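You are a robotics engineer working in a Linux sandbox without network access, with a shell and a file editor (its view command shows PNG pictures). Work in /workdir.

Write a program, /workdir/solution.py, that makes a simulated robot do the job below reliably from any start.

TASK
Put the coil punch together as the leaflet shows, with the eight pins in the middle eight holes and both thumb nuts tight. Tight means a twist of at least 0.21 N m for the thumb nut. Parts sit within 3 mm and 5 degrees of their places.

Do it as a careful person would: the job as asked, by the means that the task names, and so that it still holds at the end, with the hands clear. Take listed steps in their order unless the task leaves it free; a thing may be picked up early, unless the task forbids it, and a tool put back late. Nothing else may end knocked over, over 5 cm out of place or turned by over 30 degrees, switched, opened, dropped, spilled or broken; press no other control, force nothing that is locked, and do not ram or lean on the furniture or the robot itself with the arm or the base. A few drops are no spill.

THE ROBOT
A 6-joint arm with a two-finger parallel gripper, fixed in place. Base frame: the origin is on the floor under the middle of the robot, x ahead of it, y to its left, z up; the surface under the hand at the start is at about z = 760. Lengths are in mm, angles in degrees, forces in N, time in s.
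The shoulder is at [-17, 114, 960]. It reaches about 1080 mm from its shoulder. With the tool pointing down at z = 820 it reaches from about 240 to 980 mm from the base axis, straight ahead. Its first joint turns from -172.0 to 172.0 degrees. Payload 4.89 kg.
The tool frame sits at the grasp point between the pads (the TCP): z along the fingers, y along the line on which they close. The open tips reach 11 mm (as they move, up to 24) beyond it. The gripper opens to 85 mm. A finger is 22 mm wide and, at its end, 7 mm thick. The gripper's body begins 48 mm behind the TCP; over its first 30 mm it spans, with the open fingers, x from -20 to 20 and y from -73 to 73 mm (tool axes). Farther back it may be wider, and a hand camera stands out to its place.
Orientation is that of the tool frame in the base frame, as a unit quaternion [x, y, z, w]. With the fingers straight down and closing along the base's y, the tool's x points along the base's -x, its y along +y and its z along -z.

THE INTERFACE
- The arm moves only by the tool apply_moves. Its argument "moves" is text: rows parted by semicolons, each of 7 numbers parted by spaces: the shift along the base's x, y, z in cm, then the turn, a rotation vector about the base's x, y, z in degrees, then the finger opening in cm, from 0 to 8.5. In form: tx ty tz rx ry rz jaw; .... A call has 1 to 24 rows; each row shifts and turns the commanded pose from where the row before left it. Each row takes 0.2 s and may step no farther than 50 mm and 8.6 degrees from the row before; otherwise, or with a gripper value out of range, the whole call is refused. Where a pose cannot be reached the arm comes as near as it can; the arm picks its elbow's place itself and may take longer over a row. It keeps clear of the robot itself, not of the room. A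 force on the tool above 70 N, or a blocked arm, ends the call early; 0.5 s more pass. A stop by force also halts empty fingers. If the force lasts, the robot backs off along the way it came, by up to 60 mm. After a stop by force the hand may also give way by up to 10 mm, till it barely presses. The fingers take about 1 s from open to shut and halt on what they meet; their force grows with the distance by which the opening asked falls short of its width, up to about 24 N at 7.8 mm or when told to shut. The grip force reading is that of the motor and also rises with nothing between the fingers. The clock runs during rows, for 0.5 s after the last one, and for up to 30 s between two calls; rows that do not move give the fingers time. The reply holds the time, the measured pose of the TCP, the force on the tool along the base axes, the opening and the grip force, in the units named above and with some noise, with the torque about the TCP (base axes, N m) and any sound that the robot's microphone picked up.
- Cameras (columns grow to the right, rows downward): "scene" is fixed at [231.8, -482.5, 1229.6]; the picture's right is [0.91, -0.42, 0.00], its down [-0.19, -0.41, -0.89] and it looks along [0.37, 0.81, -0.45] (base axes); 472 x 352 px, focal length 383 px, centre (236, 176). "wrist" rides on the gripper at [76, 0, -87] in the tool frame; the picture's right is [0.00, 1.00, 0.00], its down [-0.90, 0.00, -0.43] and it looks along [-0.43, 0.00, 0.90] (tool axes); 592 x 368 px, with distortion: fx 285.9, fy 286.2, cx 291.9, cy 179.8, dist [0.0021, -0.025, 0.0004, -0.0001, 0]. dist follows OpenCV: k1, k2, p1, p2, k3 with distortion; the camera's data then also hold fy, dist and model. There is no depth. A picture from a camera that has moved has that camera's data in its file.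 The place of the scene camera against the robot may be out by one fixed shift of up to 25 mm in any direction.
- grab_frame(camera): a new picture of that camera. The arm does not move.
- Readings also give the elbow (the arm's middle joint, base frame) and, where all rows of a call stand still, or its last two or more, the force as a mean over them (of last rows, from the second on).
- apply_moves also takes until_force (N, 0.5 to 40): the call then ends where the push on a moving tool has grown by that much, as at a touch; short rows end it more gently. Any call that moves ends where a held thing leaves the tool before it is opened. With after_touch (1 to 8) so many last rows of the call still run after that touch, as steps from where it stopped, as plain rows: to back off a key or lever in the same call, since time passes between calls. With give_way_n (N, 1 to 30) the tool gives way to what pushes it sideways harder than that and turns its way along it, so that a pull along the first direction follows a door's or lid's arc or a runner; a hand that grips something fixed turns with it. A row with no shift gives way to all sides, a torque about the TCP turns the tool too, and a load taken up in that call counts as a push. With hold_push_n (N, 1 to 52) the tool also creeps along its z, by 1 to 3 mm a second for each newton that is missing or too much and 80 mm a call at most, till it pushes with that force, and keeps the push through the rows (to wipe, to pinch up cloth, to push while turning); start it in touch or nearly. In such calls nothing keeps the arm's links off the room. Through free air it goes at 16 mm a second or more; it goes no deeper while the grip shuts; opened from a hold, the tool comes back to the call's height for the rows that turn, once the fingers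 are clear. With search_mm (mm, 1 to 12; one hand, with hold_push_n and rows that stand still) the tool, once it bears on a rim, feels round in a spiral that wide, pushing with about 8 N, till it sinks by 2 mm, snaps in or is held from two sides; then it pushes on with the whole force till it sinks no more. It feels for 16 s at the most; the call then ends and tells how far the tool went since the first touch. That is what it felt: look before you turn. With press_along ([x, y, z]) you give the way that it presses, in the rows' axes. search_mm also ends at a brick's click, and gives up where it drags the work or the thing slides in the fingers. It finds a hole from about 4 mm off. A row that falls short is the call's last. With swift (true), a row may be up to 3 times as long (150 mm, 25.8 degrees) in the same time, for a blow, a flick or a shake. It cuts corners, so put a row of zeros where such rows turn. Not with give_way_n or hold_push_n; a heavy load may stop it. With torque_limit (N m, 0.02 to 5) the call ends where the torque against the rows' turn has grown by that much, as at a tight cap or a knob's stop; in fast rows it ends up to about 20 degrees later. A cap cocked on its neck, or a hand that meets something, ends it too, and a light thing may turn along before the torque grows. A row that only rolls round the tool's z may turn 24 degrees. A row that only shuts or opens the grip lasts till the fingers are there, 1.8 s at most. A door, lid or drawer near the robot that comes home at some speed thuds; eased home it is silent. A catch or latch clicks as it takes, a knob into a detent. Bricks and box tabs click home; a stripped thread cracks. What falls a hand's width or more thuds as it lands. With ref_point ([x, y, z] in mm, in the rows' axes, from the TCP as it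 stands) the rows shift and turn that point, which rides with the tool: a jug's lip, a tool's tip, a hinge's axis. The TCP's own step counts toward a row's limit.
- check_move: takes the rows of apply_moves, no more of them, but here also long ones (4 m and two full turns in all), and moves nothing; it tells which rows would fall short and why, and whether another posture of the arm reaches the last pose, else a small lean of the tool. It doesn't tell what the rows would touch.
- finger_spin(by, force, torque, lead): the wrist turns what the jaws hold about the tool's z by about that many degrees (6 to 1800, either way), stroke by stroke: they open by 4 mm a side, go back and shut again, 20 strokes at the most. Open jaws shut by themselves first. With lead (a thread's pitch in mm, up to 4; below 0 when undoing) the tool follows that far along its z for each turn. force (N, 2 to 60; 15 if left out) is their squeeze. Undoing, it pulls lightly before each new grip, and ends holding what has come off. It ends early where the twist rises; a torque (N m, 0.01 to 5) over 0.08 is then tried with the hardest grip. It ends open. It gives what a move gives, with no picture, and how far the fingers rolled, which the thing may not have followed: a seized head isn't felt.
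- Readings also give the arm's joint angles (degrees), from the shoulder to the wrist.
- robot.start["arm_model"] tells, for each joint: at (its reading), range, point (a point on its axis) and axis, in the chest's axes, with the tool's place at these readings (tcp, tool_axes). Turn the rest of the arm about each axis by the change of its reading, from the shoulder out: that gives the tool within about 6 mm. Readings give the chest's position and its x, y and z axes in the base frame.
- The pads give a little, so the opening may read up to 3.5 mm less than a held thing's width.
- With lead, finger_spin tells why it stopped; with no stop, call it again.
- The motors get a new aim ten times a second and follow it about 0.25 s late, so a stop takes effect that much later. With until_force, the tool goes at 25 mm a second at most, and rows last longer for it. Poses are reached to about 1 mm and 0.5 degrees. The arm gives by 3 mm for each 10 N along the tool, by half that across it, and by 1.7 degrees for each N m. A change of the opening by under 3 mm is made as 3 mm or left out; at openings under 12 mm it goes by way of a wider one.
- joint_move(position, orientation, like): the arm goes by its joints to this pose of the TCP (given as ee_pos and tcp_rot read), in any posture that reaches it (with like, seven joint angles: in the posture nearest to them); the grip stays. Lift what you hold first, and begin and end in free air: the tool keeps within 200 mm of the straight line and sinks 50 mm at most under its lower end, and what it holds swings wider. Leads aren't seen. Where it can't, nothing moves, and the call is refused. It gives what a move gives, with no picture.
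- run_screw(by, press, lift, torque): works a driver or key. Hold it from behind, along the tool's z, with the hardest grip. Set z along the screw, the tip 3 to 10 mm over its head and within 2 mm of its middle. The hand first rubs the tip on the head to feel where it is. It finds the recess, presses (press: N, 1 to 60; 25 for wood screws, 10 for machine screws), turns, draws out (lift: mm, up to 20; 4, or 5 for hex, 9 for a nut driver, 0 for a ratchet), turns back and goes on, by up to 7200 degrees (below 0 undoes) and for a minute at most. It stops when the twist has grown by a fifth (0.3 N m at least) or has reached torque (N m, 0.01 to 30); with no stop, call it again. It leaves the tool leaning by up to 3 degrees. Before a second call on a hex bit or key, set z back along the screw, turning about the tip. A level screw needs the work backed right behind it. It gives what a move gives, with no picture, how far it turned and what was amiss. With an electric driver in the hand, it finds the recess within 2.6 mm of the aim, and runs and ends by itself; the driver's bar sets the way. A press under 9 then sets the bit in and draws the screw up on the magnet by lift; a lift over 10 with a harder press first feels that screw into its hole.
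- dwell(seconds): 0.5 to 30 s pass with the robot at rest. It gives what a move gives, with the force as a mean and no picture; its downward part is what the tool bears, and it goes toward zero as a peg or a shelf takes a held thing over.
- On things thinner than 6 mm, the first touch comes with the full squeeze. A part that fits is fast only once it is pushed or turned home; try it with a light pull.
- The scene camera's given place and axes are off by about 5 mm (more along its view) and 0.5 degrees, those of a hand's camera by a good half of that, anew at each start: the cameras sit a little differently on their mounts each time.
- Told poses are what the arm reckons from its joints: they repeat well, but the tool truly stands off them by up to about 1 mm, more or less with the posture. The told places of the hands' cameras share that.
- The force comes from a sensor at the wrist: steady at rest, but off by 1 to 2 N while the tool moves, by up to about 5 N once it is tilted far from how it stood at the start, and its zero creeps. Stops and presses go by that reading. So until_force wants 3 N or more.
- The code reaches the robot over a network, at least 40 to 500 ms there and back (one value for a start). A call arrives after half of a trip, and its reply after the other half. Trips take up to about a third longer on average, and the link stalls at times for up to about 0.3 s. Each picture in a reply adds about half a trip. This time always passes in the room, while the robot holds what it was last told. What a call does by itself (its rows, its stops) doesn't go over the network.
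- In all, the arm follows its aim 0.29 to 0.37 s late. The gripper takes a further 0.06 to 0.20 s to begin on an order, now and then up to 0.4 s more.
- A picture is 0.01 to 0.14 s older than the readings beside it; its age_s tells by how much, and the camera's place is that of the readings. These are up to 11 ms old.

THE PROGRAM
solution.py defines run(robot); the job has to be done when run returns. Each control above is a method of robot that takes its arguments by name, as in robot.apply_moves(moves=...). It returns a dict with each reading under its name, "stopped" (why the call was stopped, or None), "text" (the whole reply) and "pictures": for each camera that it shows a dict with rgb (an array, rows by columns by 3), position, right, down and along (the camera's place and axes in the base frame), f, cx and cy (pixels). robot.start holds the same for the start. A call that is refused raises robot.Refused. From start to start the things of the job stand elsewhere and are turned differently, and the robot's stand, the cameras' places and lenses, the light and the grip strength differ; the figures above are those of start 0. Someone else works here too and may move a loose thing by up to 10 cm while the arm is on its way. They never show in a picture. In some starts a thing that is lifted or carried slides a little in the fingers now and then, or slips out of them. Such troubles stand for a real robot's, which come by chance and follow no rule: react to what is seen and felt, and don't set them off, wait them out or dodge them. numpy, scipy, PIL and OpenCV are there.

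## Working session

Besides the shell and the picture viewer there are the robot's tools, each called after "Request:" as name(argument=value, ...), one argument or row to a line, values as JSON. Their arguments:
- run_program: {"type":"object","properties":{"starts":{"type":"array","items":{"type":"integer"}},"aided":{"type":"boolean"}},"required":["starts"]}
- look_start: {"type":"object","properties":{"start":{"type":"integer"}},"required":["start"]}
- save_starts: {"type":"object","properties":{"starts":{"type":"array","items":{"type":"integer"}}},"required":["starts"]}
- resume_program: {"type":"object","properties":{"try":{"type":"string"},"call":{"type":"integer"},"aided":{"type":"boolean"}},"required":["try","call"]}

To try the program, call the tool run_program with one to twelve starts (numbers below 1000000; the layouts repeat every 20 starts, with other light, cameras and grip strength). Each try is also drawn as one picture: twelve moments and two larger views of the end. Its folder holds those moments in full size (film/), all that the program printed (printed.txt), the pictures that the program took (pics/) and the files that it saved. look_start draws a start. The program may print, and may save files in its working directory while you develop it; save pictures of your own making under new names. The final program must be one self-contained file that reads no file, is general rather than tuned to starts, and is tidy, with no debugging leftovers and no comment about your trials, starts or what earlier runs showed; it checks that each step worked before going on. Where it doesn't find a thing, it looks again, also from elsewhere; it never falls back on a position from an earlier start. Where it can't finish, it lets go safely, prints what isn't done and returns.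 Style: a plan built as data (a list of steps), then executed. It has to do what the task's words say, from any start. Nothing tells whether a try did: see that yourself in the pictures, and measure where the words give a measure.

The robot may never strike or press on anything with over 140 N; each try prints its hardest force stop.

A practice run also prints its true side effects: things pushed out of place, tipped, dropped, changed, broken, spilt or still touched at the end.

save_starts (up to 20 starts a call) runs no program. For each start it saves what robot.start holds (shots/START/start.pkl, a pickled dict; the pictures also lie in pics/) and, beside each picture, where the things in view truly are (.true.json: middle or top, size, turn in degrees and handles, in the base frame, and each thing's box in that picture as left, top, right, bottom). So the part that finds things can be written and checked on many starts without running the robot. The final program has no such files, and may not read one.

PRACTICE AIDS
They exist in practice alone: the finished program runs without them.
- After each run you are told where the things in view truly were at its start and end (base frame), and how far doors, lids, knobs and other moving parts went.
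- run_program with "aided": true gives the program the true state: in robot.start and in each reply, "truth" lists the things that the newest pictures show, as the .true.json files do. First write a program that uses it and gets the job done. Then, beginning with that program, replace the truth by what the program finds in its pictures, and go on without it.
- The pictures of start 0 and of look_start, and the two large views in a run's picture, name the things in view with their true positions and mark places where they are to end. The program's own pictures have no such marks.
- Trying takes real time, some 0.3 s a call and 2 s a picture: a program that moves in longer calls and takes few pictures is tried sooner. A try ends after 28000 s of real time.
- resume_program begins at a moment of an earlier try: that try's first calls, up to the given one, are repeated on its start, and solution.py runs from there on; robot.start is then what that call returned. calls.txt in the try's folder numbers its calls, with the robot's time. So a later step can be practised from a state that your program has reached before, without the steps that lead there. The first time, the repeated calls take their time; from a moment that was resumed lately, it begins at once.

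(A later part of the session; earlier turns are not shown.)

Request:
resume_program(
  try="049_start72",
  call=623,
)

```text
start 72: the program ran to its end; ended at 3502 s after 691 calls; force stops 0; side effects: none; picture: runs/050_start72/film.png
truly, at the start (base frame, mm): punch base middle [761.0, 114.0, 823.0], turned -95.0 degrees; chip tray middle [860.0, -147.0, 775.0], turned -6.0 degrees; paper stop middle [623.0, 78.0, 770.0], turned 27.0 degrees; stripper plate middle [648.0, 440.0, 777.0], turned -87.0 degrees; pin carrier middle [713.0, 443.0, 780.0], turned -87.0 degrees; pressure bar middle [498.0, 402.0, 770.0], turned 63.0 degrees; punch pin middle [668.0, -58.0, 790.0], turned -91.0 degrees; punch pin middle [667.0, -88.0, 790.0], turned -91.0 degrees; punch pin middle [666.0, -118.0, 790.0], turned -91.0 degrees; punch pin middle [666.0, -148.0, 790.0], turned -91.0 degrees; punch pin middle [704.0, -59.0, 790.0], turned -91.0 degrees; punch pin middle [703.0, -89.0, 790.0], turned -91.0 degrees; punch pin middle [702.0, -119.0, 790.0], turned -91.0 degrees; punch pin middle [702.0, -149.0, 790.0], turned -91.0 degrees; die spring middle [622.0, -216.0, 772.0], turned -14.0 degrees; die spring middle [583.0, 195.0, 772.0], turned 76.0 degrees
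truly, at the end (base frame, mm): punch base middle [761.0, 114.0, 823.0], turned -95.0 degrees; chip tray middle [735.0, 116.0, 783.0], turned -95.0 degrees; paper stop middle [735.0, 179.0, 810.0], turned 85.0 degrees; stripper plate middle [786.0, 112.0, 806.0], turned -95.0 degrees; pin carrier middle [787.0, 112.0, 840.0], turned -95.0 degrees; pressure bar middle [786.0, 112.0, 856.0], turned 85.0 degrees; die spring middle [778.0, 14.0, 821.0], turned 52.0 degrees; thumb nut middle [795.0, 209.0, 874.0], turned 148.0 degrees; thumb nut middle [777.0, 14.0, 874.0], turned -81.0 degrees; pin block middle [685.0, -103.0, 774.0], turned -91.0 degrees; leaflet middle [989.0, 214.0, 893.0], turned -86.0 degrees; purple notebook middle [781.0, -314.0, 771.0], turned -100.0 degrees; purple notebook middle [779.0, -326.0, 778.0], turned 80.0 degrees; purple notebook middle [779.0, -326.0, 764.0], turned 80.0 degrees
thumb nut 1 tight: the thumb nut cannot be taken
thumb nut 1 tight: the thumb nut cannot be taken
The coil punch is put together.
```

```bash
cd /workdir; grep -v "settle\|view " runs/050_start72/log.txt | cut -c1-330 | grep -v " fit " | head -120; grep -c HUNT runs/050_start72/log.txt
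```

```text
[623] ==  16 thumb nut 1 tight t=1118 cpu=1
[627]   move 0 {} OK z 145.4 F [ 0.2 -2.5 -0.9] M [ 0.22 -0.04  0.15] w 0.0
[628]   move 20 {'until_force': 4} OK z 85.2 F [-0.2 -2.6 -0.5] M [ 0.24 -0.07  0.16] w 0.0
[629]   move 16 {'until_force': 4} STOP row 11: F z 77.3 F [-0.2 -2.6 -0.8] M [ 0.23 -0.04  0.12] w 0.0
[630]   move 15 {'hold_push_n': 6, 'press_along': [0, 0, -1]} STOP None z 64.6 F [ 3.8 -1.1  5.1] M [ 0.22 -0.11  0.16] w 0.0
[632]   move 0 {} OK z 131.0 F [-0.4 -2.9 -0.6] M [ 0.28 -0.08  0.2 ] w 85.3
[641] HUNT thumb nut [0, 1, 2] [764. 139. 812.] t46 y176 0.72/166
[651] HUNT thumb nut [3, 4, 5] [762. 140. 812.] t152 y90 0.79/140
[655]   move 0 {} OK z 147.4 F [-0.3 -2.9 -0.7] M [ 0.3  -0.09  0.19] w 0.0
[656]   move 20 {'until_force': 4} OK z 87.3 F [ 0.2 -2.4 -0.4] M [ 0.26 -0.01  0.13] w 0.0
[657]   move 16 {'until_force': 4} STOP row 13: F z 78.0 F [-0.3 -3.   0.7] M [ 0.27 -0.02  0.16] w 0.0
[658]   move 16 {'hold_push_n': 6, 'press_along': [0, 0, -1]} STOP None z 64.6 F [ 4.7 -0.9  7.3] M [ 0.3  -0.22  0.17] w 0.0
[660]   move 0 {} OK z 130.6 F [ 0.4 -2.6 -0.5] M [0.26 0.   0.1 ] w 84.8
[669] HUNT thumb nut [6, 7, 8] [763. 140. 811.] t16 y30 0.65/162
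[679] HUNT thumb nut [9, 10, 11] [763. 140. 812.] t152 y26 0.78/143
[682]   move 0 {} OK z 142.5 F [ 1.4 -0.9  0.4] M [0.09 0.17 0.12] w 0.0
[683]   move 20 {'until_force': 4} OK z 82.7 F [ 1.7 -1.7 -0.1] M [0.2  0.15 0.19] w 0.0
[684]   move 16 {'until_force': 4} STOP row 8: F z 77.8 F [ 1.5 -1.3  0.4] M [0.13 0.18 0.17] w 0.0
[685]   move 16 {'hold_push_n': 6, 'press_along': [0, 0, -1]} STOP None z 64.7 F [5.2 0.2 6.2] M [0.23 0.02 0.12] w 0.0
[687]   move 0 {} OK z 132.1 F [ 1.2 -1.3 -0.5] M [0.18 0.06 0.12] w 85.3
[697] HUNT thumb nut [12, 13, 14] [764. 139. 810.] t41 y-6 0.67/161
[707] HUNT thumb nut [15, 16, 17] [763. 140. 812.] t151 y179 0.76/142
[711]   move 0 {} OK z 149.2 F [ 0.3 -2.5 -0.6] M [ 0.25 -0.03  0.13] w 0.0
[712]   move 20 {'until_force': 4} OK z 89.1 F [ 0.1 -3.  -0.6] M [ 0.26 -0.04  0.17] w 0.0
[713]   move 16 {'until_force': 4} OK z 74.5 F [-0.6 -2.5  2.5] M [ 0.21 -0.07  0.15] w 0.0
[714]   move 15 {'hold_push_n': 6, 'press_along': [0, 0, -1]} OK z 64.5 F [ 3.4 -0.6  5.7] M [ 0.22 -0.11  0.14] w 0.0
[715]   move 3 {} STOP None z 120.0 F [ 0.3 -2.7 -1.4] M [ 0.22 -0.08  0.13] w 0.0
[716]   move 0 {} OK z 120.0 F [ 0.2 -2.4 -1.1] M [ 0.2  -0.06  0.1 ] w 85.3
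[725] HUNT thumb nut [18, 19, 20] [765. 139. 812.] t47 y177 0.72/166
[735] HUNT thumb nut [21, 22, 23] [763. 139. 812.] t153 y-1 0.78/141
[738]   move 0 {} OK z 145.8 F [ 2.  -1.6  0.3] M [0.15 0.21 0.21] w 0.0
[739]   move 20 {'until_force': 4} OK z 86.3 F [ 1.5 -1.7  0.1] M [0.18 0.12 0.18] w 0.0
[740]   move 16 {'until_force': 4} STOP row 15: F z 74.8 F [ 1.6 -0.9  1.1] M [0.08 0.17 0.14] w 0.0
[741]   move 16 {'hold_push_n': 6, 'press_along': [0, 0, -1]} OK z 64.5 F [5.7 0.  6.1] M [0.26 0.06 0.19] w 0.0
[742]   move 3 {} STOP None z 121.1 F [ 1.8 -1.1  0. ] M [0.11 0.16 0.15] w 0.0
[743]   move 0 {} OK z 121.2 F [ 1.7 -1.  -0.5] M [0.14 0.1  0.12] w 84.8
[753] HUNT thumb nut [24, 25, 26] [764. 139. 812.] t43 y-177 0.68/165
[763] HUNT thumb nut [27, 28, 29] [764. 138. 808.] t26 y-124 0.76/122
[766]   move 0 {} OK z 147.4 F [ 1.5 -1.5  0.1] M [0.18 0.14 0.17] w 0.0
[767]   move 20 {'until_force': 4} OK z 87.0 F [ 2.  -1.3 -0.3] M [0.15 0.14 0.18] w 0.0
[768]   move 16 {'until_force': 4} STOP row 9: F z 81.7 F [ 1.5 -0.9  1.8] M [0.14 0.12 0.14] w 0.0
[769]   move 16 {'hold_push_n': 6, 'press_along': [0, 0, -1]} STOP None z 64.6 F [4.7 0.  4.7] M [0.16 0.08 0.12] w 0.0
[771]   move 0 {} OK z 132.6 F [ 1.4 -1.3  0.1] M [0.13 0.12 0.13] w 85.3
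[781] HUNT thumb nut [30, 31, 32] [761. 138. 812.] t153 y178 0.72/173
[791] HUNT thumb nut [33, 34, 35] [761. 139. 812.] t154 y-2 0.71/150
[795]   move 0 {} OK z 140.9 F [ 0.  -2.5 -0.5] M [ 0.23 -0.05  0.14] w 0.0
[796]   move 20 {'until_force': 4} OK z 81.2 F [-0.2 -3.  -0.5] M [ 0.3  -0.05  0.2 ] w 0.0
[797]   move 16 {'until_force': 4} STOP row 10: F z 74.7 F [-0.2 -3.2  0.3] M [ 0.32 -0.01  0.21] w 0.0
[798]   move 15 {'hold_push_n': 6, 'press_along': [0, 0, -1]} OK z 64.6 F [ 3.3 -1.1  5.3] M [ 0.24 -0.19  0.23] w 0.0
[799]   move 3 {} STOP None z 121.8 F [ 0.4 -2.9 -0.8] M [ 0.26 -0.01  0.15] w 0.0
[800]   move 0 {} OK z 121.9 F [ 0.2 -3.1 -1.1] M [ 0.26 -0.05  0.18] w 85.3
[809] HUNT thumb nut [36, 37, 38] [762. 141. 808.] t24 y-157 0.70/159
[819] HUNT thumb nut [39, 40, 41] [761. 141. 812.] t154 y-158 0.67/150
[823]   move 0 {} OK z 146.1 F [-0.3 -2.5 -0.2] M [ 0.3  -0.06  0.18] w 0.0
[824]   move 20 {'until_force': 4} OK z 86.5 F [ 0.2 -2.6 -0.8] M [ 0.26 -0.05  0.15] w 0.0
[825]   move 16 {'until_force': 4} STOP row 9: F z 81.5 F [-0.4 -3.5  1.2] M [ 0.29 -0.08  0.19] w 0.0
[826]   move 15 {'hold_push_n': 6, 'press_along': [0, 0, -1]} STOP None z 64.4 F [ 4.1 -0.9  6.6] M [ 0.21 -0.25  0.2 ] w 0.0
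[828]   move 0 {} OK z 130.5 F [ 0.3 -3.1 -1.2] M [ 0.25 -0.07  0.15] w 85.3
[837] HUNT thumb nut [42, 43, 44] [760. 141. 809.] t14 y-90 0.73/164
[847] HUNT thumb nut [45, 46, 47] [760. 142. 812.] t156 y-89 0.69/154
[847] TROUBLE the thumb nut cannot be taken
[847] ==  16 thumb nut 1 tight t=1846 cpu=415
[851]   move 0 {} OK z 147.5 F [ 0.7 -2.1 -0.1] M [0.29 0.08 0.05] w 0.0
[852]   move 20 {'until_force': 4} OK z 87.4 F [ 0.3 -2.1 -0.2] M [0.32 0.04 0.06] w 0.0
[853]   move 16 {'until_force': 4} STOP row 13: F z 78.6 F [-0.2 -1.7  0.5] M [0.29 0.09 0.03] w 0.0
[854]   move 16 {'hold_push_n': 6, 'press_along': [0, 0, -1]} STOP None z 66.1 F [4.7 0.5 6.3] M [ 0.24  0.02 -0.01] w 0.0
[856]   move 0 {} OK z 132.4 F [ 0.3 -1.6 -0.3] M [0.22 0.01 0.02] w 85.3
[865] HUNT thumb nut [48, 49, 50] [759. 141. 812.] t156 y-1 0.72/185
[875] HUNT thumb nut [51, 52, 53] [760. 141. 812.] t156 y-1 0.71/160
[878]   move 0 {} OK z 149.4 F [ 1.4 -0.9  0.6] M [0.14 0.21 0.07] w 0.0
[879]   move 20 {'until_force': 4} OK z 89.7 F [ 1.4 -0.8  0.5] M [0.11 0.22 0.05] w 0.0
[880]   move 16 {'until_force': 4} STOP row 13: F z 80.4 F [ 1.  -1.   1.9] M [0.12 0.19 0.07] w 0.0
[881]   move 16 {'hold_push_n': 6, 'press_along': [0, 0, -1]} STOP None z 66.1 F [4.7 0.9 6. ] M [0.17 0.14 0.05] w 0.0
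[883]   move 0 {} OK z 133.0 F [ 1.2 -0.9 -0.5] M [0.14 0.12 0.03] w 84.8
[893] HUNT thumb nut [54, 55, 56] [761. 141. 808.] t21 y0 0.73/169
[903] HUNT thumb nut [57, 58, 59] [760. 141. 812.] t156 y92 0.65/155
[906]   move 0 {} OK z 149.5 F [ 1.5 -0.6  0.2] M [0.09 0.22 0.03] w 0.0
[907]   move 20 {'until_force': 4} OK z 89.8 F [ 1.9 -1.   0. ] M [0.17 0.24 0.09] w 0.0
[908]   move 16 {'until_force': 4} STOP row 12: F z 82.1 F [ 0.9 -0.5  1.1] M [0.03 0.19 0.04] w 0.0
[909]   move 16 {'hold_push_n': 6, 'press_along': [0, 0, -1]} STOP None z 66.3 F [4.8 0.5 6.2] M [0.16 0.15 0.08] w 0.0
[911]   move 0 {} OK z 133.6 F [ 1.6 -0.8  0.2] M [0.11 0.2  0.04] w 84.8
[921] HUNT thumb nut [60, 61, 62] [759. 141. 812.] t157 y-26 0.68/182
[931] HUNT thumb nut [63, 64, 65] [759. 141. 812.] t161 y179 0.67/165
[935]   move 0 {} OK z 149.4 F [ 0.1 -2.2 -0.7] M [ 0.17 -0.02  0.13] w 0.0
[936]   move 20 {'until_force': 4} OK z 89.6 F [ 0.5 -2.4 -0.9] M [0.19 0.02 0.09] w 0.0
[937]   move 16 {'until_force': 4} STOP row 16: F z 76.7 F [-0.1 -2.6 -0.4] M [ 0.25 -0.03  0.17] w 0.0
[938]   move 15 {'hold_push_n': 6, 'press_along': [0, 0, -1]} STOP None z 64.5 F [ 4.2 -0.1  6.4] M [ 0.17 -0.17  0.15] w 0.0
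[940]   move 0 {} OK z 130.7 F [ 0.4 -2.8 -1.4] M [ 0.21 -0.04  0.13] w 85.3
[949] HUNT thumb nut [66, 67, 68] [759. 140. 812.] t156 y180 0.75/185
[959] HUNT thumb nut [69, 70, 71] [759. 140. 811.] t156 y179 0.68/158
[963]   move 0 {} OK z 148.0 F [ 0.3 -1.7 -0.1] M [0.21 0.06 0.03] w 0.0
[964]   move 20 {'until_force': 4} OK z 88.3 F [ 0.3 -1.3 -0.2] M [0.19 0.05 0.  ] w 0.0
[965]   move 16 {'until_force': 4} STOP row 14: F z 78.2 F [ 0.1 -1.8  1.2] M [0.22 0.06 0.02] w 0.0
[966]   move 16 {'hold_push_n': 6, 'press_along': [0, 0, -1]} OK z 66.3 F [3.3 0.1 4.8] M [ 0.25 -0.03  0.03] w 0.0
[967]   move 3 {} STOP None z 120.9 F [ 0.  -1.6 -0.5] M [0.2  0.01 0.02] w 0.0
[968]   move 0 {} OK z 121.0 F [ 0.4 -1.6 -0.6] M [0.2  0.04 0.01] w 85.3
[977] HUNT thumb nut [72, 73, 74] [760. 139. 808.] t22 y180 0.72/169
[987] HUNT thumb nut [75, 76, 77] [759. 140. 811.] t157 y-82 0.73/159
[991]   move 0 {} OK z 151.7 F [ 0.5 -1.4  0.2] M [0.21 0.11 0.01] w 0.0
[992]   move 20 {'until_force': 4} OK z 92.0 F [ 0.1 -1.9 -0.5] M [0.26 0.02 0.05] w 0.0
[993]   move 16 {'until_force': 4} STOP row 16: F z 80.1 F [ 0.4 -2.   0.4] M [0.24 0.06 0.04] w 0.0
[994]   move 15 {'hold_push_n': 6, 'press_along': [0, 0, -1]} STOP None z 66.3 F [4.2 0.6 7.6] M [ 0.25 -0.1   0.03] w 0.0
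[996]   move 0 {} OK z 132.5 F [ 0.1 -2.1 -0.6] M [0.26 0.   0.04] w 85.3
[1005] HUNT thumb nut [78, 79, 80] [760. 139. 807.] t22 y179 0.75/169
[1015] HUNT thumb nut [81, 82, 83] [759. 139. 811.] t157 y-157 0.72/159
[1019]   move 0 {} OK z 147.5 F [-0.3 -1.2 -0.9] M [ 0.15 -0.05  0.05] w 0.0
[1020]   move 20 {'until_force': 4} OK z 87.6 F [ 0.2 -1.6 -0.4] M [0.2  0.02 0.03] w 0.0
[1021]   move 16 {'until_force': 4} STOP row 13: F z 79.6 F [ 0.3 -1.8  1.1] M [0.23 0.07 0.03] w 0.0
[1022]   move 16 {'hold_push_n': 6, 'press_along': [0, 0, -1]} STOP None z 66.2 F [ 3.4 -0.5  5.3] M [ 0.27 -0.04  0.02] w 0.0
[1024]   move 0 {} OK z 132.7 F [ 0.  -1.4 -0.9] M [0.16 0.   0.03] w 85.3
[1033] HUNT thumb nut [84, 85, 86] [758. 139. 811.] t158 y0 0.75/182
[1043] HUNT thumb nut [87, 88, 89] [758. 139. 812.] t158 y0 0.69/167
[1047]   move 0 {} OK z 143.6 F [ 0.  -2.4 -1.2] M [ 0.19 -0.07  0.13] w 0.0
[1048]   move 20 {'until_force': 4} OK z 83.8 F [-0.1 -2.6 -1. ] M [ 0.22 -0.05  0.17] w 0.0
[1049]   move 16 {'until_force': 4} STOP row 8: F z 79.4 F [-0.1 -2.3 -0.5] M [ 0.21 -0.01  0.15] w 0.0
[1050]   move 16 {'hold_push_n': 6, 'press_along': [0, 0, -1]} STOP None z 64.6 F [ 3.7 -1.1  5.1] M [ 0.2  -0.17  0.14] w 0.0
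[1052]   move 0 {} OK z 131.3 F [-0.4 -3.1 -1.3] M [ 0.27 -0.12  0.21] w 85.3
[1061] HUNT thumb nut [90, 91, 92] [759. 139. 812.] t157 y179 0.69/185
[1071] HUNT thumb nut [93, 94, 95] [759. 139. 811.] t158 y24 0.70/162
[1071] TROUBLE the thumb nut cannot be taken
42
```

View /workdir/runs/050_start72/film.png

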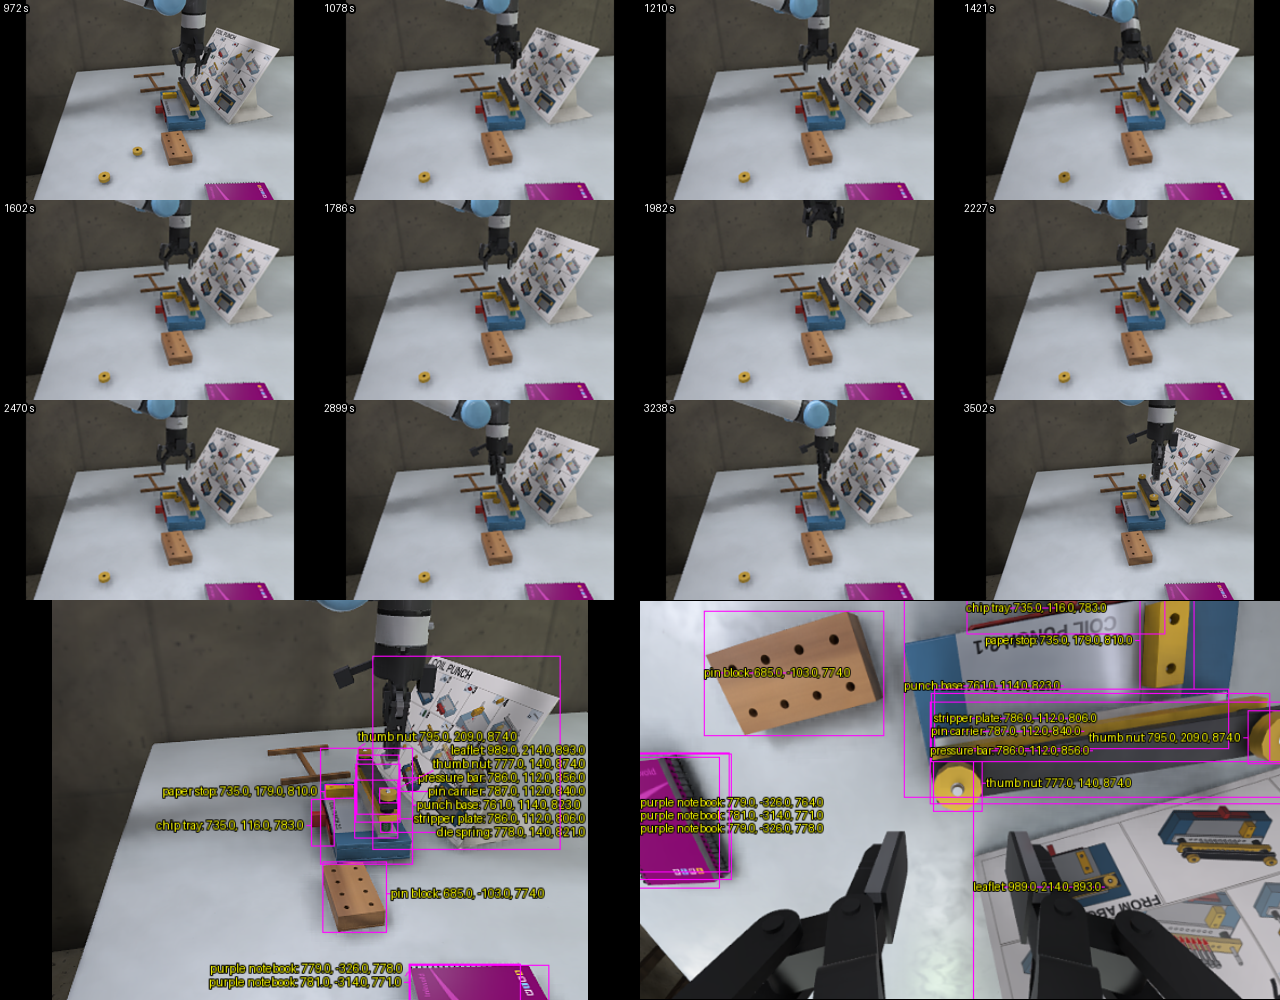

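```bash
cd /workdir; grep -v "settle\|view " runs/050_start72/log.txt | grep -v " fit " | cut -c1-260 | tail -n +121 | grep -v "move 0 \|move 20 " | head -100
```

```text
[1071] ==  16 thumb nut 1 tight t=2560 cpu=702
[1077]   move 16 {'until_force': 4} STOP row 15: F z 78.8 F [-0.1 -1.6  1.3] M [0.24 0.04 0.02] w 0.0
[1078]   move 16 {'hold_push_n': 6, 'press_along': [0, 0, -1]} STOP None z 66.2 F [ 3.4 -0.2  5.9] M [ 0.28 -0.05  0.04] w 0.0
[1089] HUNT thumb nut [96, 97, 98] [758. 139. 812.] t156 y-1 0.74/189
[1099] HUNT thumb nut [99, 100, 101] [758. 139. 811.] t158 y-89 0.73/165
[1104]   move 16 {'until_force': 4} STOP row 8: F z 81.8 F [ 1.8 -1.7  2. ] M [0.1  0.15 0.12] w 0.0
[1105]   move 16 {'hold_push_n': 6, 'press_along': [0, 0, -1]} STOP None z 64.4 F [5.1 0.6 6.8] M [0.22 0.04 0.1 ] w 0.0
[1117] HUNT thumb nut [102, 103, 104] [758. 141. 808.] t15 y-89 0.73/171
[1127] HUNT thumb nut [105, 106, 107] [757. 141. 811.] t159 y151 0.69/170
[1133]   move 16 {'until_force': 4} STOP row 16: F z 79.1 F [ 0.1 -1.9  0.5] M [0.23 0.   0.04] w 0.0
[1134]   move 16 {'hold_push_n': 6, 'press_along': [0, 0, -1]} STOP None z 66.2 F [ 4.9 -0.2  7.7] M [ 0.33 -0.04  0.04] w 0.0
[1145] HUNT thumb nut [108, 109, 110] [755. 136. 804.] t13 y94 0.74/172
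[1155] HUNT thumb nut [111, 112, 113] [754. 137. 807.] t179 y0 0.72/144
[1161]   move 16 {'until_force': 4} STOP row 14: F z 77.7 F [ 0.4 -1.5  1. ] M [0.28 0.09 0.04] w 0.0
[1162]   move 15 {'hold_push_n': 6, 'press_along': [0, 0, -1]} OK z 66.3 F [ 3.5 -0.7  5.9] M [ 0.31 -0.08  0.06] w 0.0
[1163]   move 3 {} STOP None z 121.0 F [-0.2 -2.2 -0.7] M [ 0.29 -0.03  0.07] w 0.0
[1173] HUNT thumb nut [114, 115, 116] [751. 136. 805.] t15 y-88 0.75/186
[1183] HUNT thumb nut [117, 118, 119] [751. 134. 807.] t177 y93 0.70/151
[1188]   move 16 {'until_force': 4} STOP row 14: F z 78.8 F [-0.7 -0.6  0.7] M [ 0.12 -0.1  -0.04] w 0.0
[1189]   move 15 {'hold_push_n': 6, 'press_along': [0, 0, -1]} OK z 78.6 F [2.7 0.4 6.3] M [ 0.08 -0.14 -0.01] w 0.0
[1200] HUNT thumb nut [120, 121, 122] [714. 121. 804.] t11 y-180 0.71/189
[1210] HUNT thumb nut [123, 124, 125] [713. 120. 807.] t179 y-180 0.69/156
[1214] take thumb nut w 30 tilt 180 tool tilt 30
[1218]   move 11 {'until_force': 6} OK z 72.0 F [ 0.8 -1.6 -0.6] M [0.24 0.08 0.09] w 42.4
[1219]   move 4 {'until_force': 4} OK z 68.3 F [ 1.  -1.8 -0.1] M [0.26 0.15 0.1 ] w 42.4
[1221]   move 6 {'until_force': 25} OK z 97.8 F [ 0.5 -0.9 -1.7] M [ 0.15 -0.02  0.03] w 29.5
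[1222] set_down [598.  53. 775.] tilt 90 tool tilt 60
[1227]   move 13 {'until_force': 6} OK z 23.8 F [-0.5  0.2  1.1] M [-0.05 -0.02 -0.08] w 29.5
[1228]   move 12 {'until_force': 3} STOP row 3: F z 23.7 F [-0.1 -0.3  1.1] M [-0.05  0.01 -0.07] w 29.5
[1235] take thumb nut w 30 tilt 90 tool tilt 30
[1239]   move 11 {'until_force': 6} OK z 33.1 F [-2.5 -0.7  0.3] M [ 0.14 -0.28  0.15] w 41.6
[1240]   move 4 {'until_force': 4} OK z 29.5 F [-2.5 -1.4  0.5] M [ 0.23 -0.26  0.15] w 41.6
[1242]   move 6 {'until_force': 25} OK z 59.0 F [-2.7 -1.3 -1.5] M [ 0.13 -0.28  0.12] w 27.6
[1243] set_down [600.  60. 760.] tilt 0 tool tilt 60
[1248]   move 13 {'until_force': 6} OK z 26.7 F [ 0.9 -1.2 -1.3] M [ 0.18 -0.01  0.14] w 27.6
[1249]   move 12 {'until_force': 3} STOP row 7: F z 22.9 F [ 1.1 -0.7  0. ] M [ 0.19 -0.05  0.12] w 27.6
[1256] take thumb nut w 30 tilt 0 tool tilt 0
[1259]   move 11 {'until_force': 6} OK z 30.4 F [-0.4 -0.3  0.2] M [ 0.07 -0.03 -0.04] w 42.0
[1260]   move 4 {'until_force': 4} OK z 26.1 F [-0.4 -0.6  0.2] M [ 0.12 -0.04 -0.03] w 42.0
[1262]   move 6 {'until_force': 25} OK z 56.4 F [-0.8 -1.  -0.6] M [ 0.19 -0.09 -0.02] w 28.0
[1273]   move 9 {'until_force': 4} OK z 144.9 F [-0.5 -1.  -0.2] M [ 0.17 -0.04  0.01] w 27.6
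[1274]   move 1 {'until_force': 5} OK z 143.5 F [-0.8 -0.5 -0.4] M [ 0.12 -0.07  0.  ] w 27.6
[1275]   move 5 {'until_force': 3} STOP row 5: F z 139.6 F [-0.6 -0.9  0.1] M [ 0.15  0.   -0.02] w 27.6
[1276] spin {'by': 900, 'force': 15, 'torque': 0.28, 'lead': 1.25} {'stopped': None, 'ee_pos': [795.0, 209.8, 897.4], 'wrist_force': [-0.5, -0.7, 0.3], 'mean force': [-0.37, -0.82, 0.35], 'wrist_torque': [0.12, -0.06, 0.01], 'width': 42.0, 'fingers rolled': 90
[1277] spin {'by': 900, 'force': 15, 'torque': 0.28, 'lead': 1.25} {'stopped': None, 'ee_pos': [794.9, 209.5, 894.6], 'wrist_force': [-0.3, -0.9, 0.3], 'mean force': [-0.34, -0.53, 0.37], 'wrist_torque': [0.16, -0.03, -0.03], 'width': 42.0, 'fingers rolled': 9
[1278] spin {'by': 900, 'force': 15, 'torque': 0.28, 'lead': 1.25} {'stopped': 'the twist at the wrist rose to the torque asked for', 'ee_pos': [794.7, 209.4, 893.3], 'wrist_force': [-0.5, -0.2, 0.3], 'mean force': [-0.47, -0.23, 0.21], 'wrist_torque': [0.06, 
[1279] spin {'by': 40, 'force': 15, 'torque': 0.42, 'lead': 1.25} {'stopped': 'the twist at the wrist rose to the torque asked for', 'ee_pos': [794.9, 209.5, 893.3], 'wrist_force': [-0.5, -0.1, -0.1], 'mean force': [-0.33, -0.31, 0.12], 'wrist_torque': [0.04, 
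[1280] spin {'by': 40, 'force': 15, 'torque': 0.42, 'lead': 1.25} {'stopped': 'the twist at the wrist rose to the torque asked for', 'ee_pos': [795.1, 209.4, 893.3], 'wrist_force': [-0.8, -0.4, 0.3], 'mean force': [-0.81, -0.46, 0.06], 'wrist_torque': [0.09, -
[1283] ==  17 thumb nut 2 tight t=3267 cpu=835
[1287] take thumb nut w 30 tilt 0 tool tilt 0
[1290]   move 11 {'until_force': 6} OK z 31.1 F [-0.2 -0.8  0.2] M [ 0.15  0.   -0.04] w 42.0
[1291]   move 4 {'until_force': 4} OK z 27.0 F [-0.1  0.   0.2] M [ 0.02  0.02 -0.01] w 42.0
[1293]   move 6 {'until_force': 25} OK z 56.5 F [ 0.  -0.5 -1. ] M [ 0.09  0.01 -0.07] w 29.3
[1303]   move 9 {'until_force': 4} OK z 146.2 F [-0.7 -0.6 -0.5] M [ 0.11 -0.08 -0.04] w 29.3
[1304]   move 1 {'until_force': 5} OK z 144.8 F [-0.4 -0.7 -0.7] M [ 0.13 -0.04 -0.06] w 29.3
[1305]   move 5 {'until_force': 3} STOP row 5: F z 141.3 F [-0.6 -0.6  0.3] M [ 0.14 -0.03 -0.04] w 29.3
[1306] spin {'by': 900, 'force': 15, 'torque': 0.28, 'lead': 1.25} {'stopped': None, 'ee_pos': [777.7, 14.4, 899.6], 'wrist_force': [-0.6, -0.7, -0.2], 'mean force': [-0.6, -0.7, -0.3], 'wrist_torque': [0.11, -0.06, -0.04], 'width': 44.0, 'fingers rolled': 900
[1307] spin {'by': 900, 'force': 15, 'torque': 0.28, 'lead': 1.25} {'stopped': None, 'ee_pos': [777.6, 14.6, 897.7], 'wrist_force': [-0.6, -0.4, -0.1], 'mean force': [-0.51, -0.53, -0.26], 'wrist_torque': [0.08, -0.07, -0.04], 'width': 42.0, 'fingers rolled': 
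[1308] spin {'by': 900, 'force': 15, 'torque': 0.28, 'lead': 1.25} {'stopped': 'the twist at the wrist rose to the torque asked for', 'ee_pos': [777.8, 14.7, 897.2], 'wrist_force': [-0.2, -0.4, -0.3], 'mean force': [-0.31, -0.49, -0.4], 'wrist_torque': [0.08, 
[1309] spin {'by': 40, 'force': 15, 'torque': 0.42, 'lead': 1.25} {'stopped': 'the twist at the wrist rose to the torque asked for', 'ee_pos': [777.9, 14.6, 897.3], 'wrist_force': [-0.3, -0.5, -0.3], 'mean force': [-0.28, -0.41, -0.25], 'wrist_torque': [0.1, -
[1310] spin {'by': 40, 'force': 15, 'torque': 0.42, 'lead': 1.25} {'stopped': 'the twist at the wrist rose to the torque asked for', 'ee_pos': [778.0, 14.6, 897.2], 'wrist_force': [-0.3, -0.5, 0.2], 'mean force': [-0.42, -0.44, 0.1], 'wrist_torque': [0.11, -0.
[1314]   move 1 {'until_force': 30} OK z 209.5 F [-0.8 -0.3 -0.2] M [ 0.03 -0.09 -0.05] w 42.0
[1314] END
```

```bash
cd /workdir; cat src/b_shapes.py
```

```text
# ---------------------------------------------------------------- shapes

class Box:
    def __init__(self, x, y, z):
        self.lo, self.hi = np.array([x, y, z], float).T

    def cuts(self, eye, rays, grow):
        """Which of the stretches from the eye to eye + ray pass through the solid."""
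        with np.errstate(divide="ignore", invalid="ignore"):
            a, b = (self.lo - grow - eye) / rays, (self.hi + grow - eye) / rays
        enter, leave = np.minimum(a, b).max(-1), np.maximum(a, b).min(-1)
        return (enter < leave) & (enter < 1) & (leave > 0)

    def holds(self, points, grow):
        return ((points > self.lo - grow) & (points < self.hi + grow)).all(-1)

    def skin(self, step):
        counts = np.ceil((self.hi - self.lo) / step).astype(int) + 1
        points = grid(*[np.linspace(a, b, n) for a, b, n in zip(self.lo, self.hi, counts)])
        return points[((points == self.lo) | (points == self.hi)).any(1)]


class Rod:
    """An upright cylinder."""

    def __init__(self, x, y, radius, z):
        self.xy, self.radius, self.z = np.array([x, y], float), radius, np.array(z, float)

    def cuts(self, eye, rays, grow):
        off = eye[:2] - self.xy
        a, b = (rays[..., :2] ** 2).sum(-1) + 1e-9, rays[..., :2] @ off
        root = np.sqrt(np.maximum(b * b - a * (off @ off - (self.radius + grow) ** 2), 0))
        with np.errstate(divide="ignore", invalid="ignore"):
            low, high = ((h - eye[2]) / rays[..., 2] for h in self.z + [-grow, grow])
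        enter = np.maximum((-b - root) / a, np.minimum(low, high))
        leave = np.minimum((-b + root) / a, np.maximum(low, high))
        return (enter < leave) & (enter < 1) & (leave > 0)

    def holds(self, points, grow):
        return ((np.linalg.norm(points[:, :2] - self.xy, axis=1) < self.radius + grow)
                & (abs(points[:, 2] - self.z.mean()) < np.ptp(self.z) / 2 + grow))

    def skin(self, step):
        count = int(2 * np.pi * self.radius / step) + 4
        levels = np.linspace(*self.z, int(np.ceil(np.ptp(self.z) / step)) + 1)
        return np.vstack([circle(*self.xy, z, self.radius, count)[:, :3] for z in levels])

    def flanks(self, eye):
        """The two lines of the outline, as seen from the eye."""
        off = eye[:2] - self.xy
        half = np.arccos(min(1.0, self.radius / max(np.hypot(*off), 1e-6)))
        angles = np.arctan2(off[1], off[0]) + np.array([half, -half])
        feet = self.xy + self.radius * np.c_[np.cos(angles), np.sin(angles)]
        step = max(1.5, np.ptp(self.z) / 14)
        return np.vstack([line([*p, self.z[0]], [*p, self.z[1]], step) for p in feet])


def hidden(T, solids, eye, points, grow):
    """Which points are hidden from the eye by solids at a pose."""
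    back = inv(T)
    eye = apply(back, eye)
    rays = apply(back, points) - eye
    return np.any([solid.cuts(eye, rays, grow) for solid in solids], axis=0)


def under(T, solids, xy, grow=0.0):
    """Which points of the plane have solids at a pose over them."""
    return hidden(T, solids, T[:3, 3] + (0.01, 0.01, 1e6), np.insert(xy, 2, T[2, 3] - 200, axis=-1), grow)


# Edges are tables of samples: point, direction, and whether the left side is known to be the darker.

def line(a, b, step=6.0):
    a, b = np.array(a, float), np.array(b, float)
    length = np.linalg.norm(b - a)
    n = max(3, int(length / step))
    share = (np.arange(n)[:, None] + 0.5) / n
    return np.c_[a + share * (b - a), np.tile((b - a) / length, (n, 1)), np.zeros(n)]


def circle(x, y, z, radius, n=16, hole=False):
    a = (np.arange(n) + 0.5) * 2 * np.pi / n
    c, s = np.cos(a), np.sin(a)
    return np.c_[x + radius * c, y + radius * s, np.full(n, z), -s, c, 0 * a, np.full(n, float(hole))]


def bore(x, y, depth, radius, n):
    """Both mouths of an upright hole."""
    return np.vstack([circle(x, y, depth, radius, n, True), circle(x, y, 0, radius, n, True) * [1, 1, 1, -1, -1, 1, 1]])


def rectangle(x, y, z, step=6.0):
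    corners = [(x[0], y[0], z), (x[1], y[0], z), (x[1], y[1], z), (x[0], y[1], z)]
    return np.vstack([line(corners[i - 1], corners[i], step) for i in range(4)])


def uprights(x, y, z):
    return np.vstack([line([a, b, z[0]], [a, b, z[1]], 4) for a in x for b in y])


def both(half):
    return (-half, half)


@dataclass(eq=False)
class Kind:
    """What a sort of thing looks like."""
    name: str
    solids: list
    edges: list = field(default_factory=list)
    rounds: list = field(default_factory=list)      # cylinders whose outline can be seen
    colour: str = "white"
    level: float = 0.0                              # height at which its colour is sought
    bare: list = field(default_factory=list)        # patches on it without that colour
    glints: list = field(default_factory=list)      # patches on it that look like a steel pin
    yaws: tuple = (0,)                              # headings to try, as arguments of arange
    rests: tuple = (0,)                             # heights above the table at which it may lie

    @cached_property
    def samples(self):
        return np.vstack(self.edges)

    @cached_property
    def skin(self):
        return np.vstack([solid.skin(5.0) for solid in self.solids])

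    @cached_property
    def footprint(self):
        return np.unique(np.round(self.skin * [1, 1, 0] / 8) * 8, axis=0)

    @cached_property
    def radius(self):
        return float(np.hypot(*self.skin[:, :2].T).max())

    @cached_property
    def middle(self):
        return pose(z=self.skin[:, 2].max() / 2)

    @property
    def is_round(self):
        return len(self.yaws) == 1

    @property
    def is_long(self):
        return self.radius > 100

    def seen_from(self, eye):
        return np.vstack([self.samples] + [rod.flanks(eye) for rod in self.rounds])

    def tipped(self, pitch=0.0, roll=0.0):
        """Its pose when it rests on the origin, with its top turned toward x, or rolled about x."""
        T = turn(roll, pitch) @ inv(self.middle)
        return raised(T, -apply(T, np.vstack([solid.skin(1.0) for solid in self.solids]))[:, 2].min())


@dataclass(eq=False)
class Thing:
    kind: Kind
    pose: np.ndarray
    riders: list = field(default_factory=list)      # things that sit in or on it

    def move_to(self, T):
        for rider in self.riders:
            rider.move_to(T @ inv(self.pose) @ rider.pose)
        self.pose = T

    def riders_at(self, T):
        return [Thing(rider.kind, T @ inv(self.pose) @ rider.pose) for rider in self.riders]

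    @property
    def skin(self):
        return apply(self.pose, self.kind.skin)

    @property
    def middle(self):
        return self.pose @ self.kind.middle

    def covers(self, xy, grow=0.0):
        near = np.linalg.norm(xy - self.pose[:2, 3], axis=-1) < self.kind.radius + 2 * grow + 60
        near[near] = under(self.pose, self.kind.solids, xy[near], grow)
        return near

    def is_at(self, T, distance, angle):
        return np.linalg.norm((self.pose - T)[:3, 3]) < distance and angle_between(self.pose, T) < angle


# ---------------------------------------------------------------- the parts

DECK, ROW, SHOULDER, POST_TOP = 40.0, 25.0, 107.0, 125.0
POSTS = (-98.0, 98.0)
HOLES = (np.arange(12) - 5.5) * 12.7
DOWEL_X, DOWELS = -62.5, (-48.0, -16.0)
NESTS = [(x, y) for x in (-45, -15, 15, 45) for y in (-18, 18)]

BASE = Kind(
    "punch base",
    [Box(both(125), both(65), (0, DECK))]
    + [Rod(x, ROW, 4, (DECK, POST_TOP)) for x in POSTS]
    + [Rod(x, ROW, 14, (DECK, DECK + 3)) for x in POSTS]
    + [Rod(DOWEL_X, y, 3, (DECK, DECK + 14)) for y in DOWELS],
    [rectangle(both(85), (-64.6, 47.5), DECK), rectangle(both(124.7), both(64.7), DECK - 1, 12)]
    + [circle(x, ROW, DECK, 3.25, 8, hole=True) for x in HOLES]
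    + [circle(x, ROW, DECK + 2.9, 14, 20) for x in POSTS]
    + [circle(x, ROW, POST_TOP, 3, 8) for x in POSTS],
    rounds=[Rod(x, ROW, 4, (DECK + 6, POST_TOP - 3)) for x in POSTS],
    colour="blue", level=DECK - 6, bare=[Box(both(85), (-80, 47), (0, DECK))], yaws=(0, 360, 5),
    glints=[Box(both(62), (-65, -46), (DECK - 1, DECK))] + [Rod(x, ROW, 4, (DECK, POST_TOP)) for x in POSTS])

STUD = Kind(
    "threaded end of the post", [Rod(0, 0, 4, (0, 17)), Rod(0, 0, 3, (17, 18))],
    [circle(0, 0, 18, 3.05, 20)], rounds=[Rod(0, 0, 4, (2, 16))])

TRAY = Kind(
    "chip tray",
    [Box(both(74), both(56), (0, 3)), Box(both(74), (-56, -54), (0, 20)), Box(both(74), (54, 56), (0, 20)),
     Box((-74, -72), both(56), (0, 20)), Box((72, 74), both(56), (0, 20)), Box(both(6), (-85, -57), (0, 29))],
    [rectangle(both(74.1), both(56.3), 19.8, 4), rectangle(both(73.8), both(56.1), 0.5, 8),
     rectangle(both(70.3), both(52.7), 5.1, 8), rectangle(both(6.1), (-84.7, -57), 28.8, 2.5)],
    colour="red", level=12, yaws=(0, 360, 5))

STOP = Kind(
    "paper stop", [Box(both(10), both(28), (0, 20))],
    [rectangle(both(9.9), both(27.9), 20, 3), rectangle(both(10), both(28), 0, 5),
     uprights(both(10), both(28), (0, 20))] + [bore(0, y, 20, 3.45, 14) for y in both(16)],
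    colour="yellow", level=12, yaws=(0, 180, 7.5))


def plate(name, thickness, radius, **looks):
    """A perforated plate; one mark of its row is blank, which tells its ends apart."""
    return Kind(
        name, [Box(both(115), both(17), (0, thickness))],
        [rectangle(both(115), both(17), thickness), rectangle(both(115), both(17), 0, 12)]
        + [bore(x, 0, thickness, radius, 10) for x in np.delete(HOLES, 8)]
        + [bore(x, 0, thickness, 4.35, 16) for x in POSTS],
        yaws=(0, 180, 2.5), rests=(14, 0), **looks)


STRIPPER = plate("stripper plate", 6, 3.65, colour="hole", level=6)
CARRIER = plate("pin carrier", 12, 3.12, colour="yellow", level=7)

BAR = Kind(
    "pressure bar", [Box(both(115), both(14), (11, 21))] + [Rod(x, 0, 11, (0, 11)) for x in POSTS],
    [rectangle(both(114.8), both(13.8), 21, 4), rectangle(both(114.8), both(13.8), 11, 8)]
    + [circle(x, 0, 21, 4.55, 24, hole=True) for x in POSTS],
    colour="dark", level=16, yaws=(0, 180, 2.5), rests=(14, 3, 0))

SPRING = Kind(
    "die spring", [Rod(0, 0, 8.5, (0, 25))],
    [circle(0, 0, 23.6, 5.9, 12, hole=True), circle(0, 0, 23.6, 8.4, 20), circle(0, 0, 0.6, 8.5, 40)],
    rounds=[Rod(0, 0, 8.5, (2, 23))], colour="green", level=13)

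NUT = Kind(
    "thumb nut", [Rod(0, 0, 14.7, (4.7, 15)), Rod(0, 0, 8.5, (0, 4.7))],
    [circle(0, 0, 15, 4.2, 20, hole=True), circle(0, 0, 15, 14.6, 32), circle(0, 0, 4.7, 14.6, 20),
     circle(0, 0, 0, 8.5, 16), circle(0, 0, 0, 4.2, 16)],
    colour="yellow", level=8)

PIN = Kind(
    "punch pin", [Rod(0, 0, 3, (0, 41)), Rod(0, 0, 5.5, (41, 51))],
    [circle(0, 0, 50.9, 5.2, 20), circle(0, 0, 41, 5.35, 20), circle(0, 0, 0.5, 2.6, 16)],
    rounds=[Rod(0, 0, 3.1, (2, 40)), Rod(0, 0, 5.45, (41, 51))], colour="steel", level=46)

BLOCK = Kind(
    "pin block", [Box(both(62), both(34), (0, 28))],
    [rectangle(both(61.9), both(33.9), 27.9, 4), rectangle(both(62), both(34), 0, 8),
     uprights(both(62), both(34), (0, 28))],
    colour="brown", level=16, yaws=(0, 180, 5))


def fingertip(opening):
    """How far the tips reach beyond the tool's origin."""
    return 24.3 - 57.15 + np.sqrt(57.15 ** 2 - (opening / 2 - 5.7) ** 2)


def hand(opening):
    """The gripper with its camera, in the tool's frame."""
    tip, side = fingertip(opening), opening / 2
    solids = [Box(both(20), both(73), (-85, -48)), Rod(0, 0, 40, (-300, -75)),
              Box((-56, 110), both(20), (-120, -78))]
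    for half, inner, outer, low, high in ((11, 0, 7, 0, 38), (11, 7, 14, 6, 36), (13, 4, 22, 33, 46),
                                          (20, 0, 34, 44, 58), (20, -6, 46, 58, 75)):
        for sign in both(1):
            y = sorted(sign * np.minimum([side + inner, side + outer], [60, 73]))
            solids.append(Box(both(half), y, (tip - high, tip - low)))
    return solids


@lru_cache(maxsize=None)
def hand_skin(opening):
    return np.vstack([solid.skin(6.0) for solid in hand(opening)])


# The leaflet: x to its right, y up the sheet. Its drawings are (x, y, half width, half height).
SHEET_SIZE, SHEET_LEAN = (420, 303), 30.0
DRAWINGS = [(-152, 220, 36, 18), (-55, 212, 34, 18), (50, 212, 42, 22), (151, 215, 34, 18),
            (-152, 125, 34, 16), (-52, 128, 34, 20), (50, 120, 40, 20), (151, 126, 30, 22),
            (-152, 38, 28, 18), (-28, 55, 42, 26), (125, 55, 53, 28), (-115, 287, 82, 9)]
```

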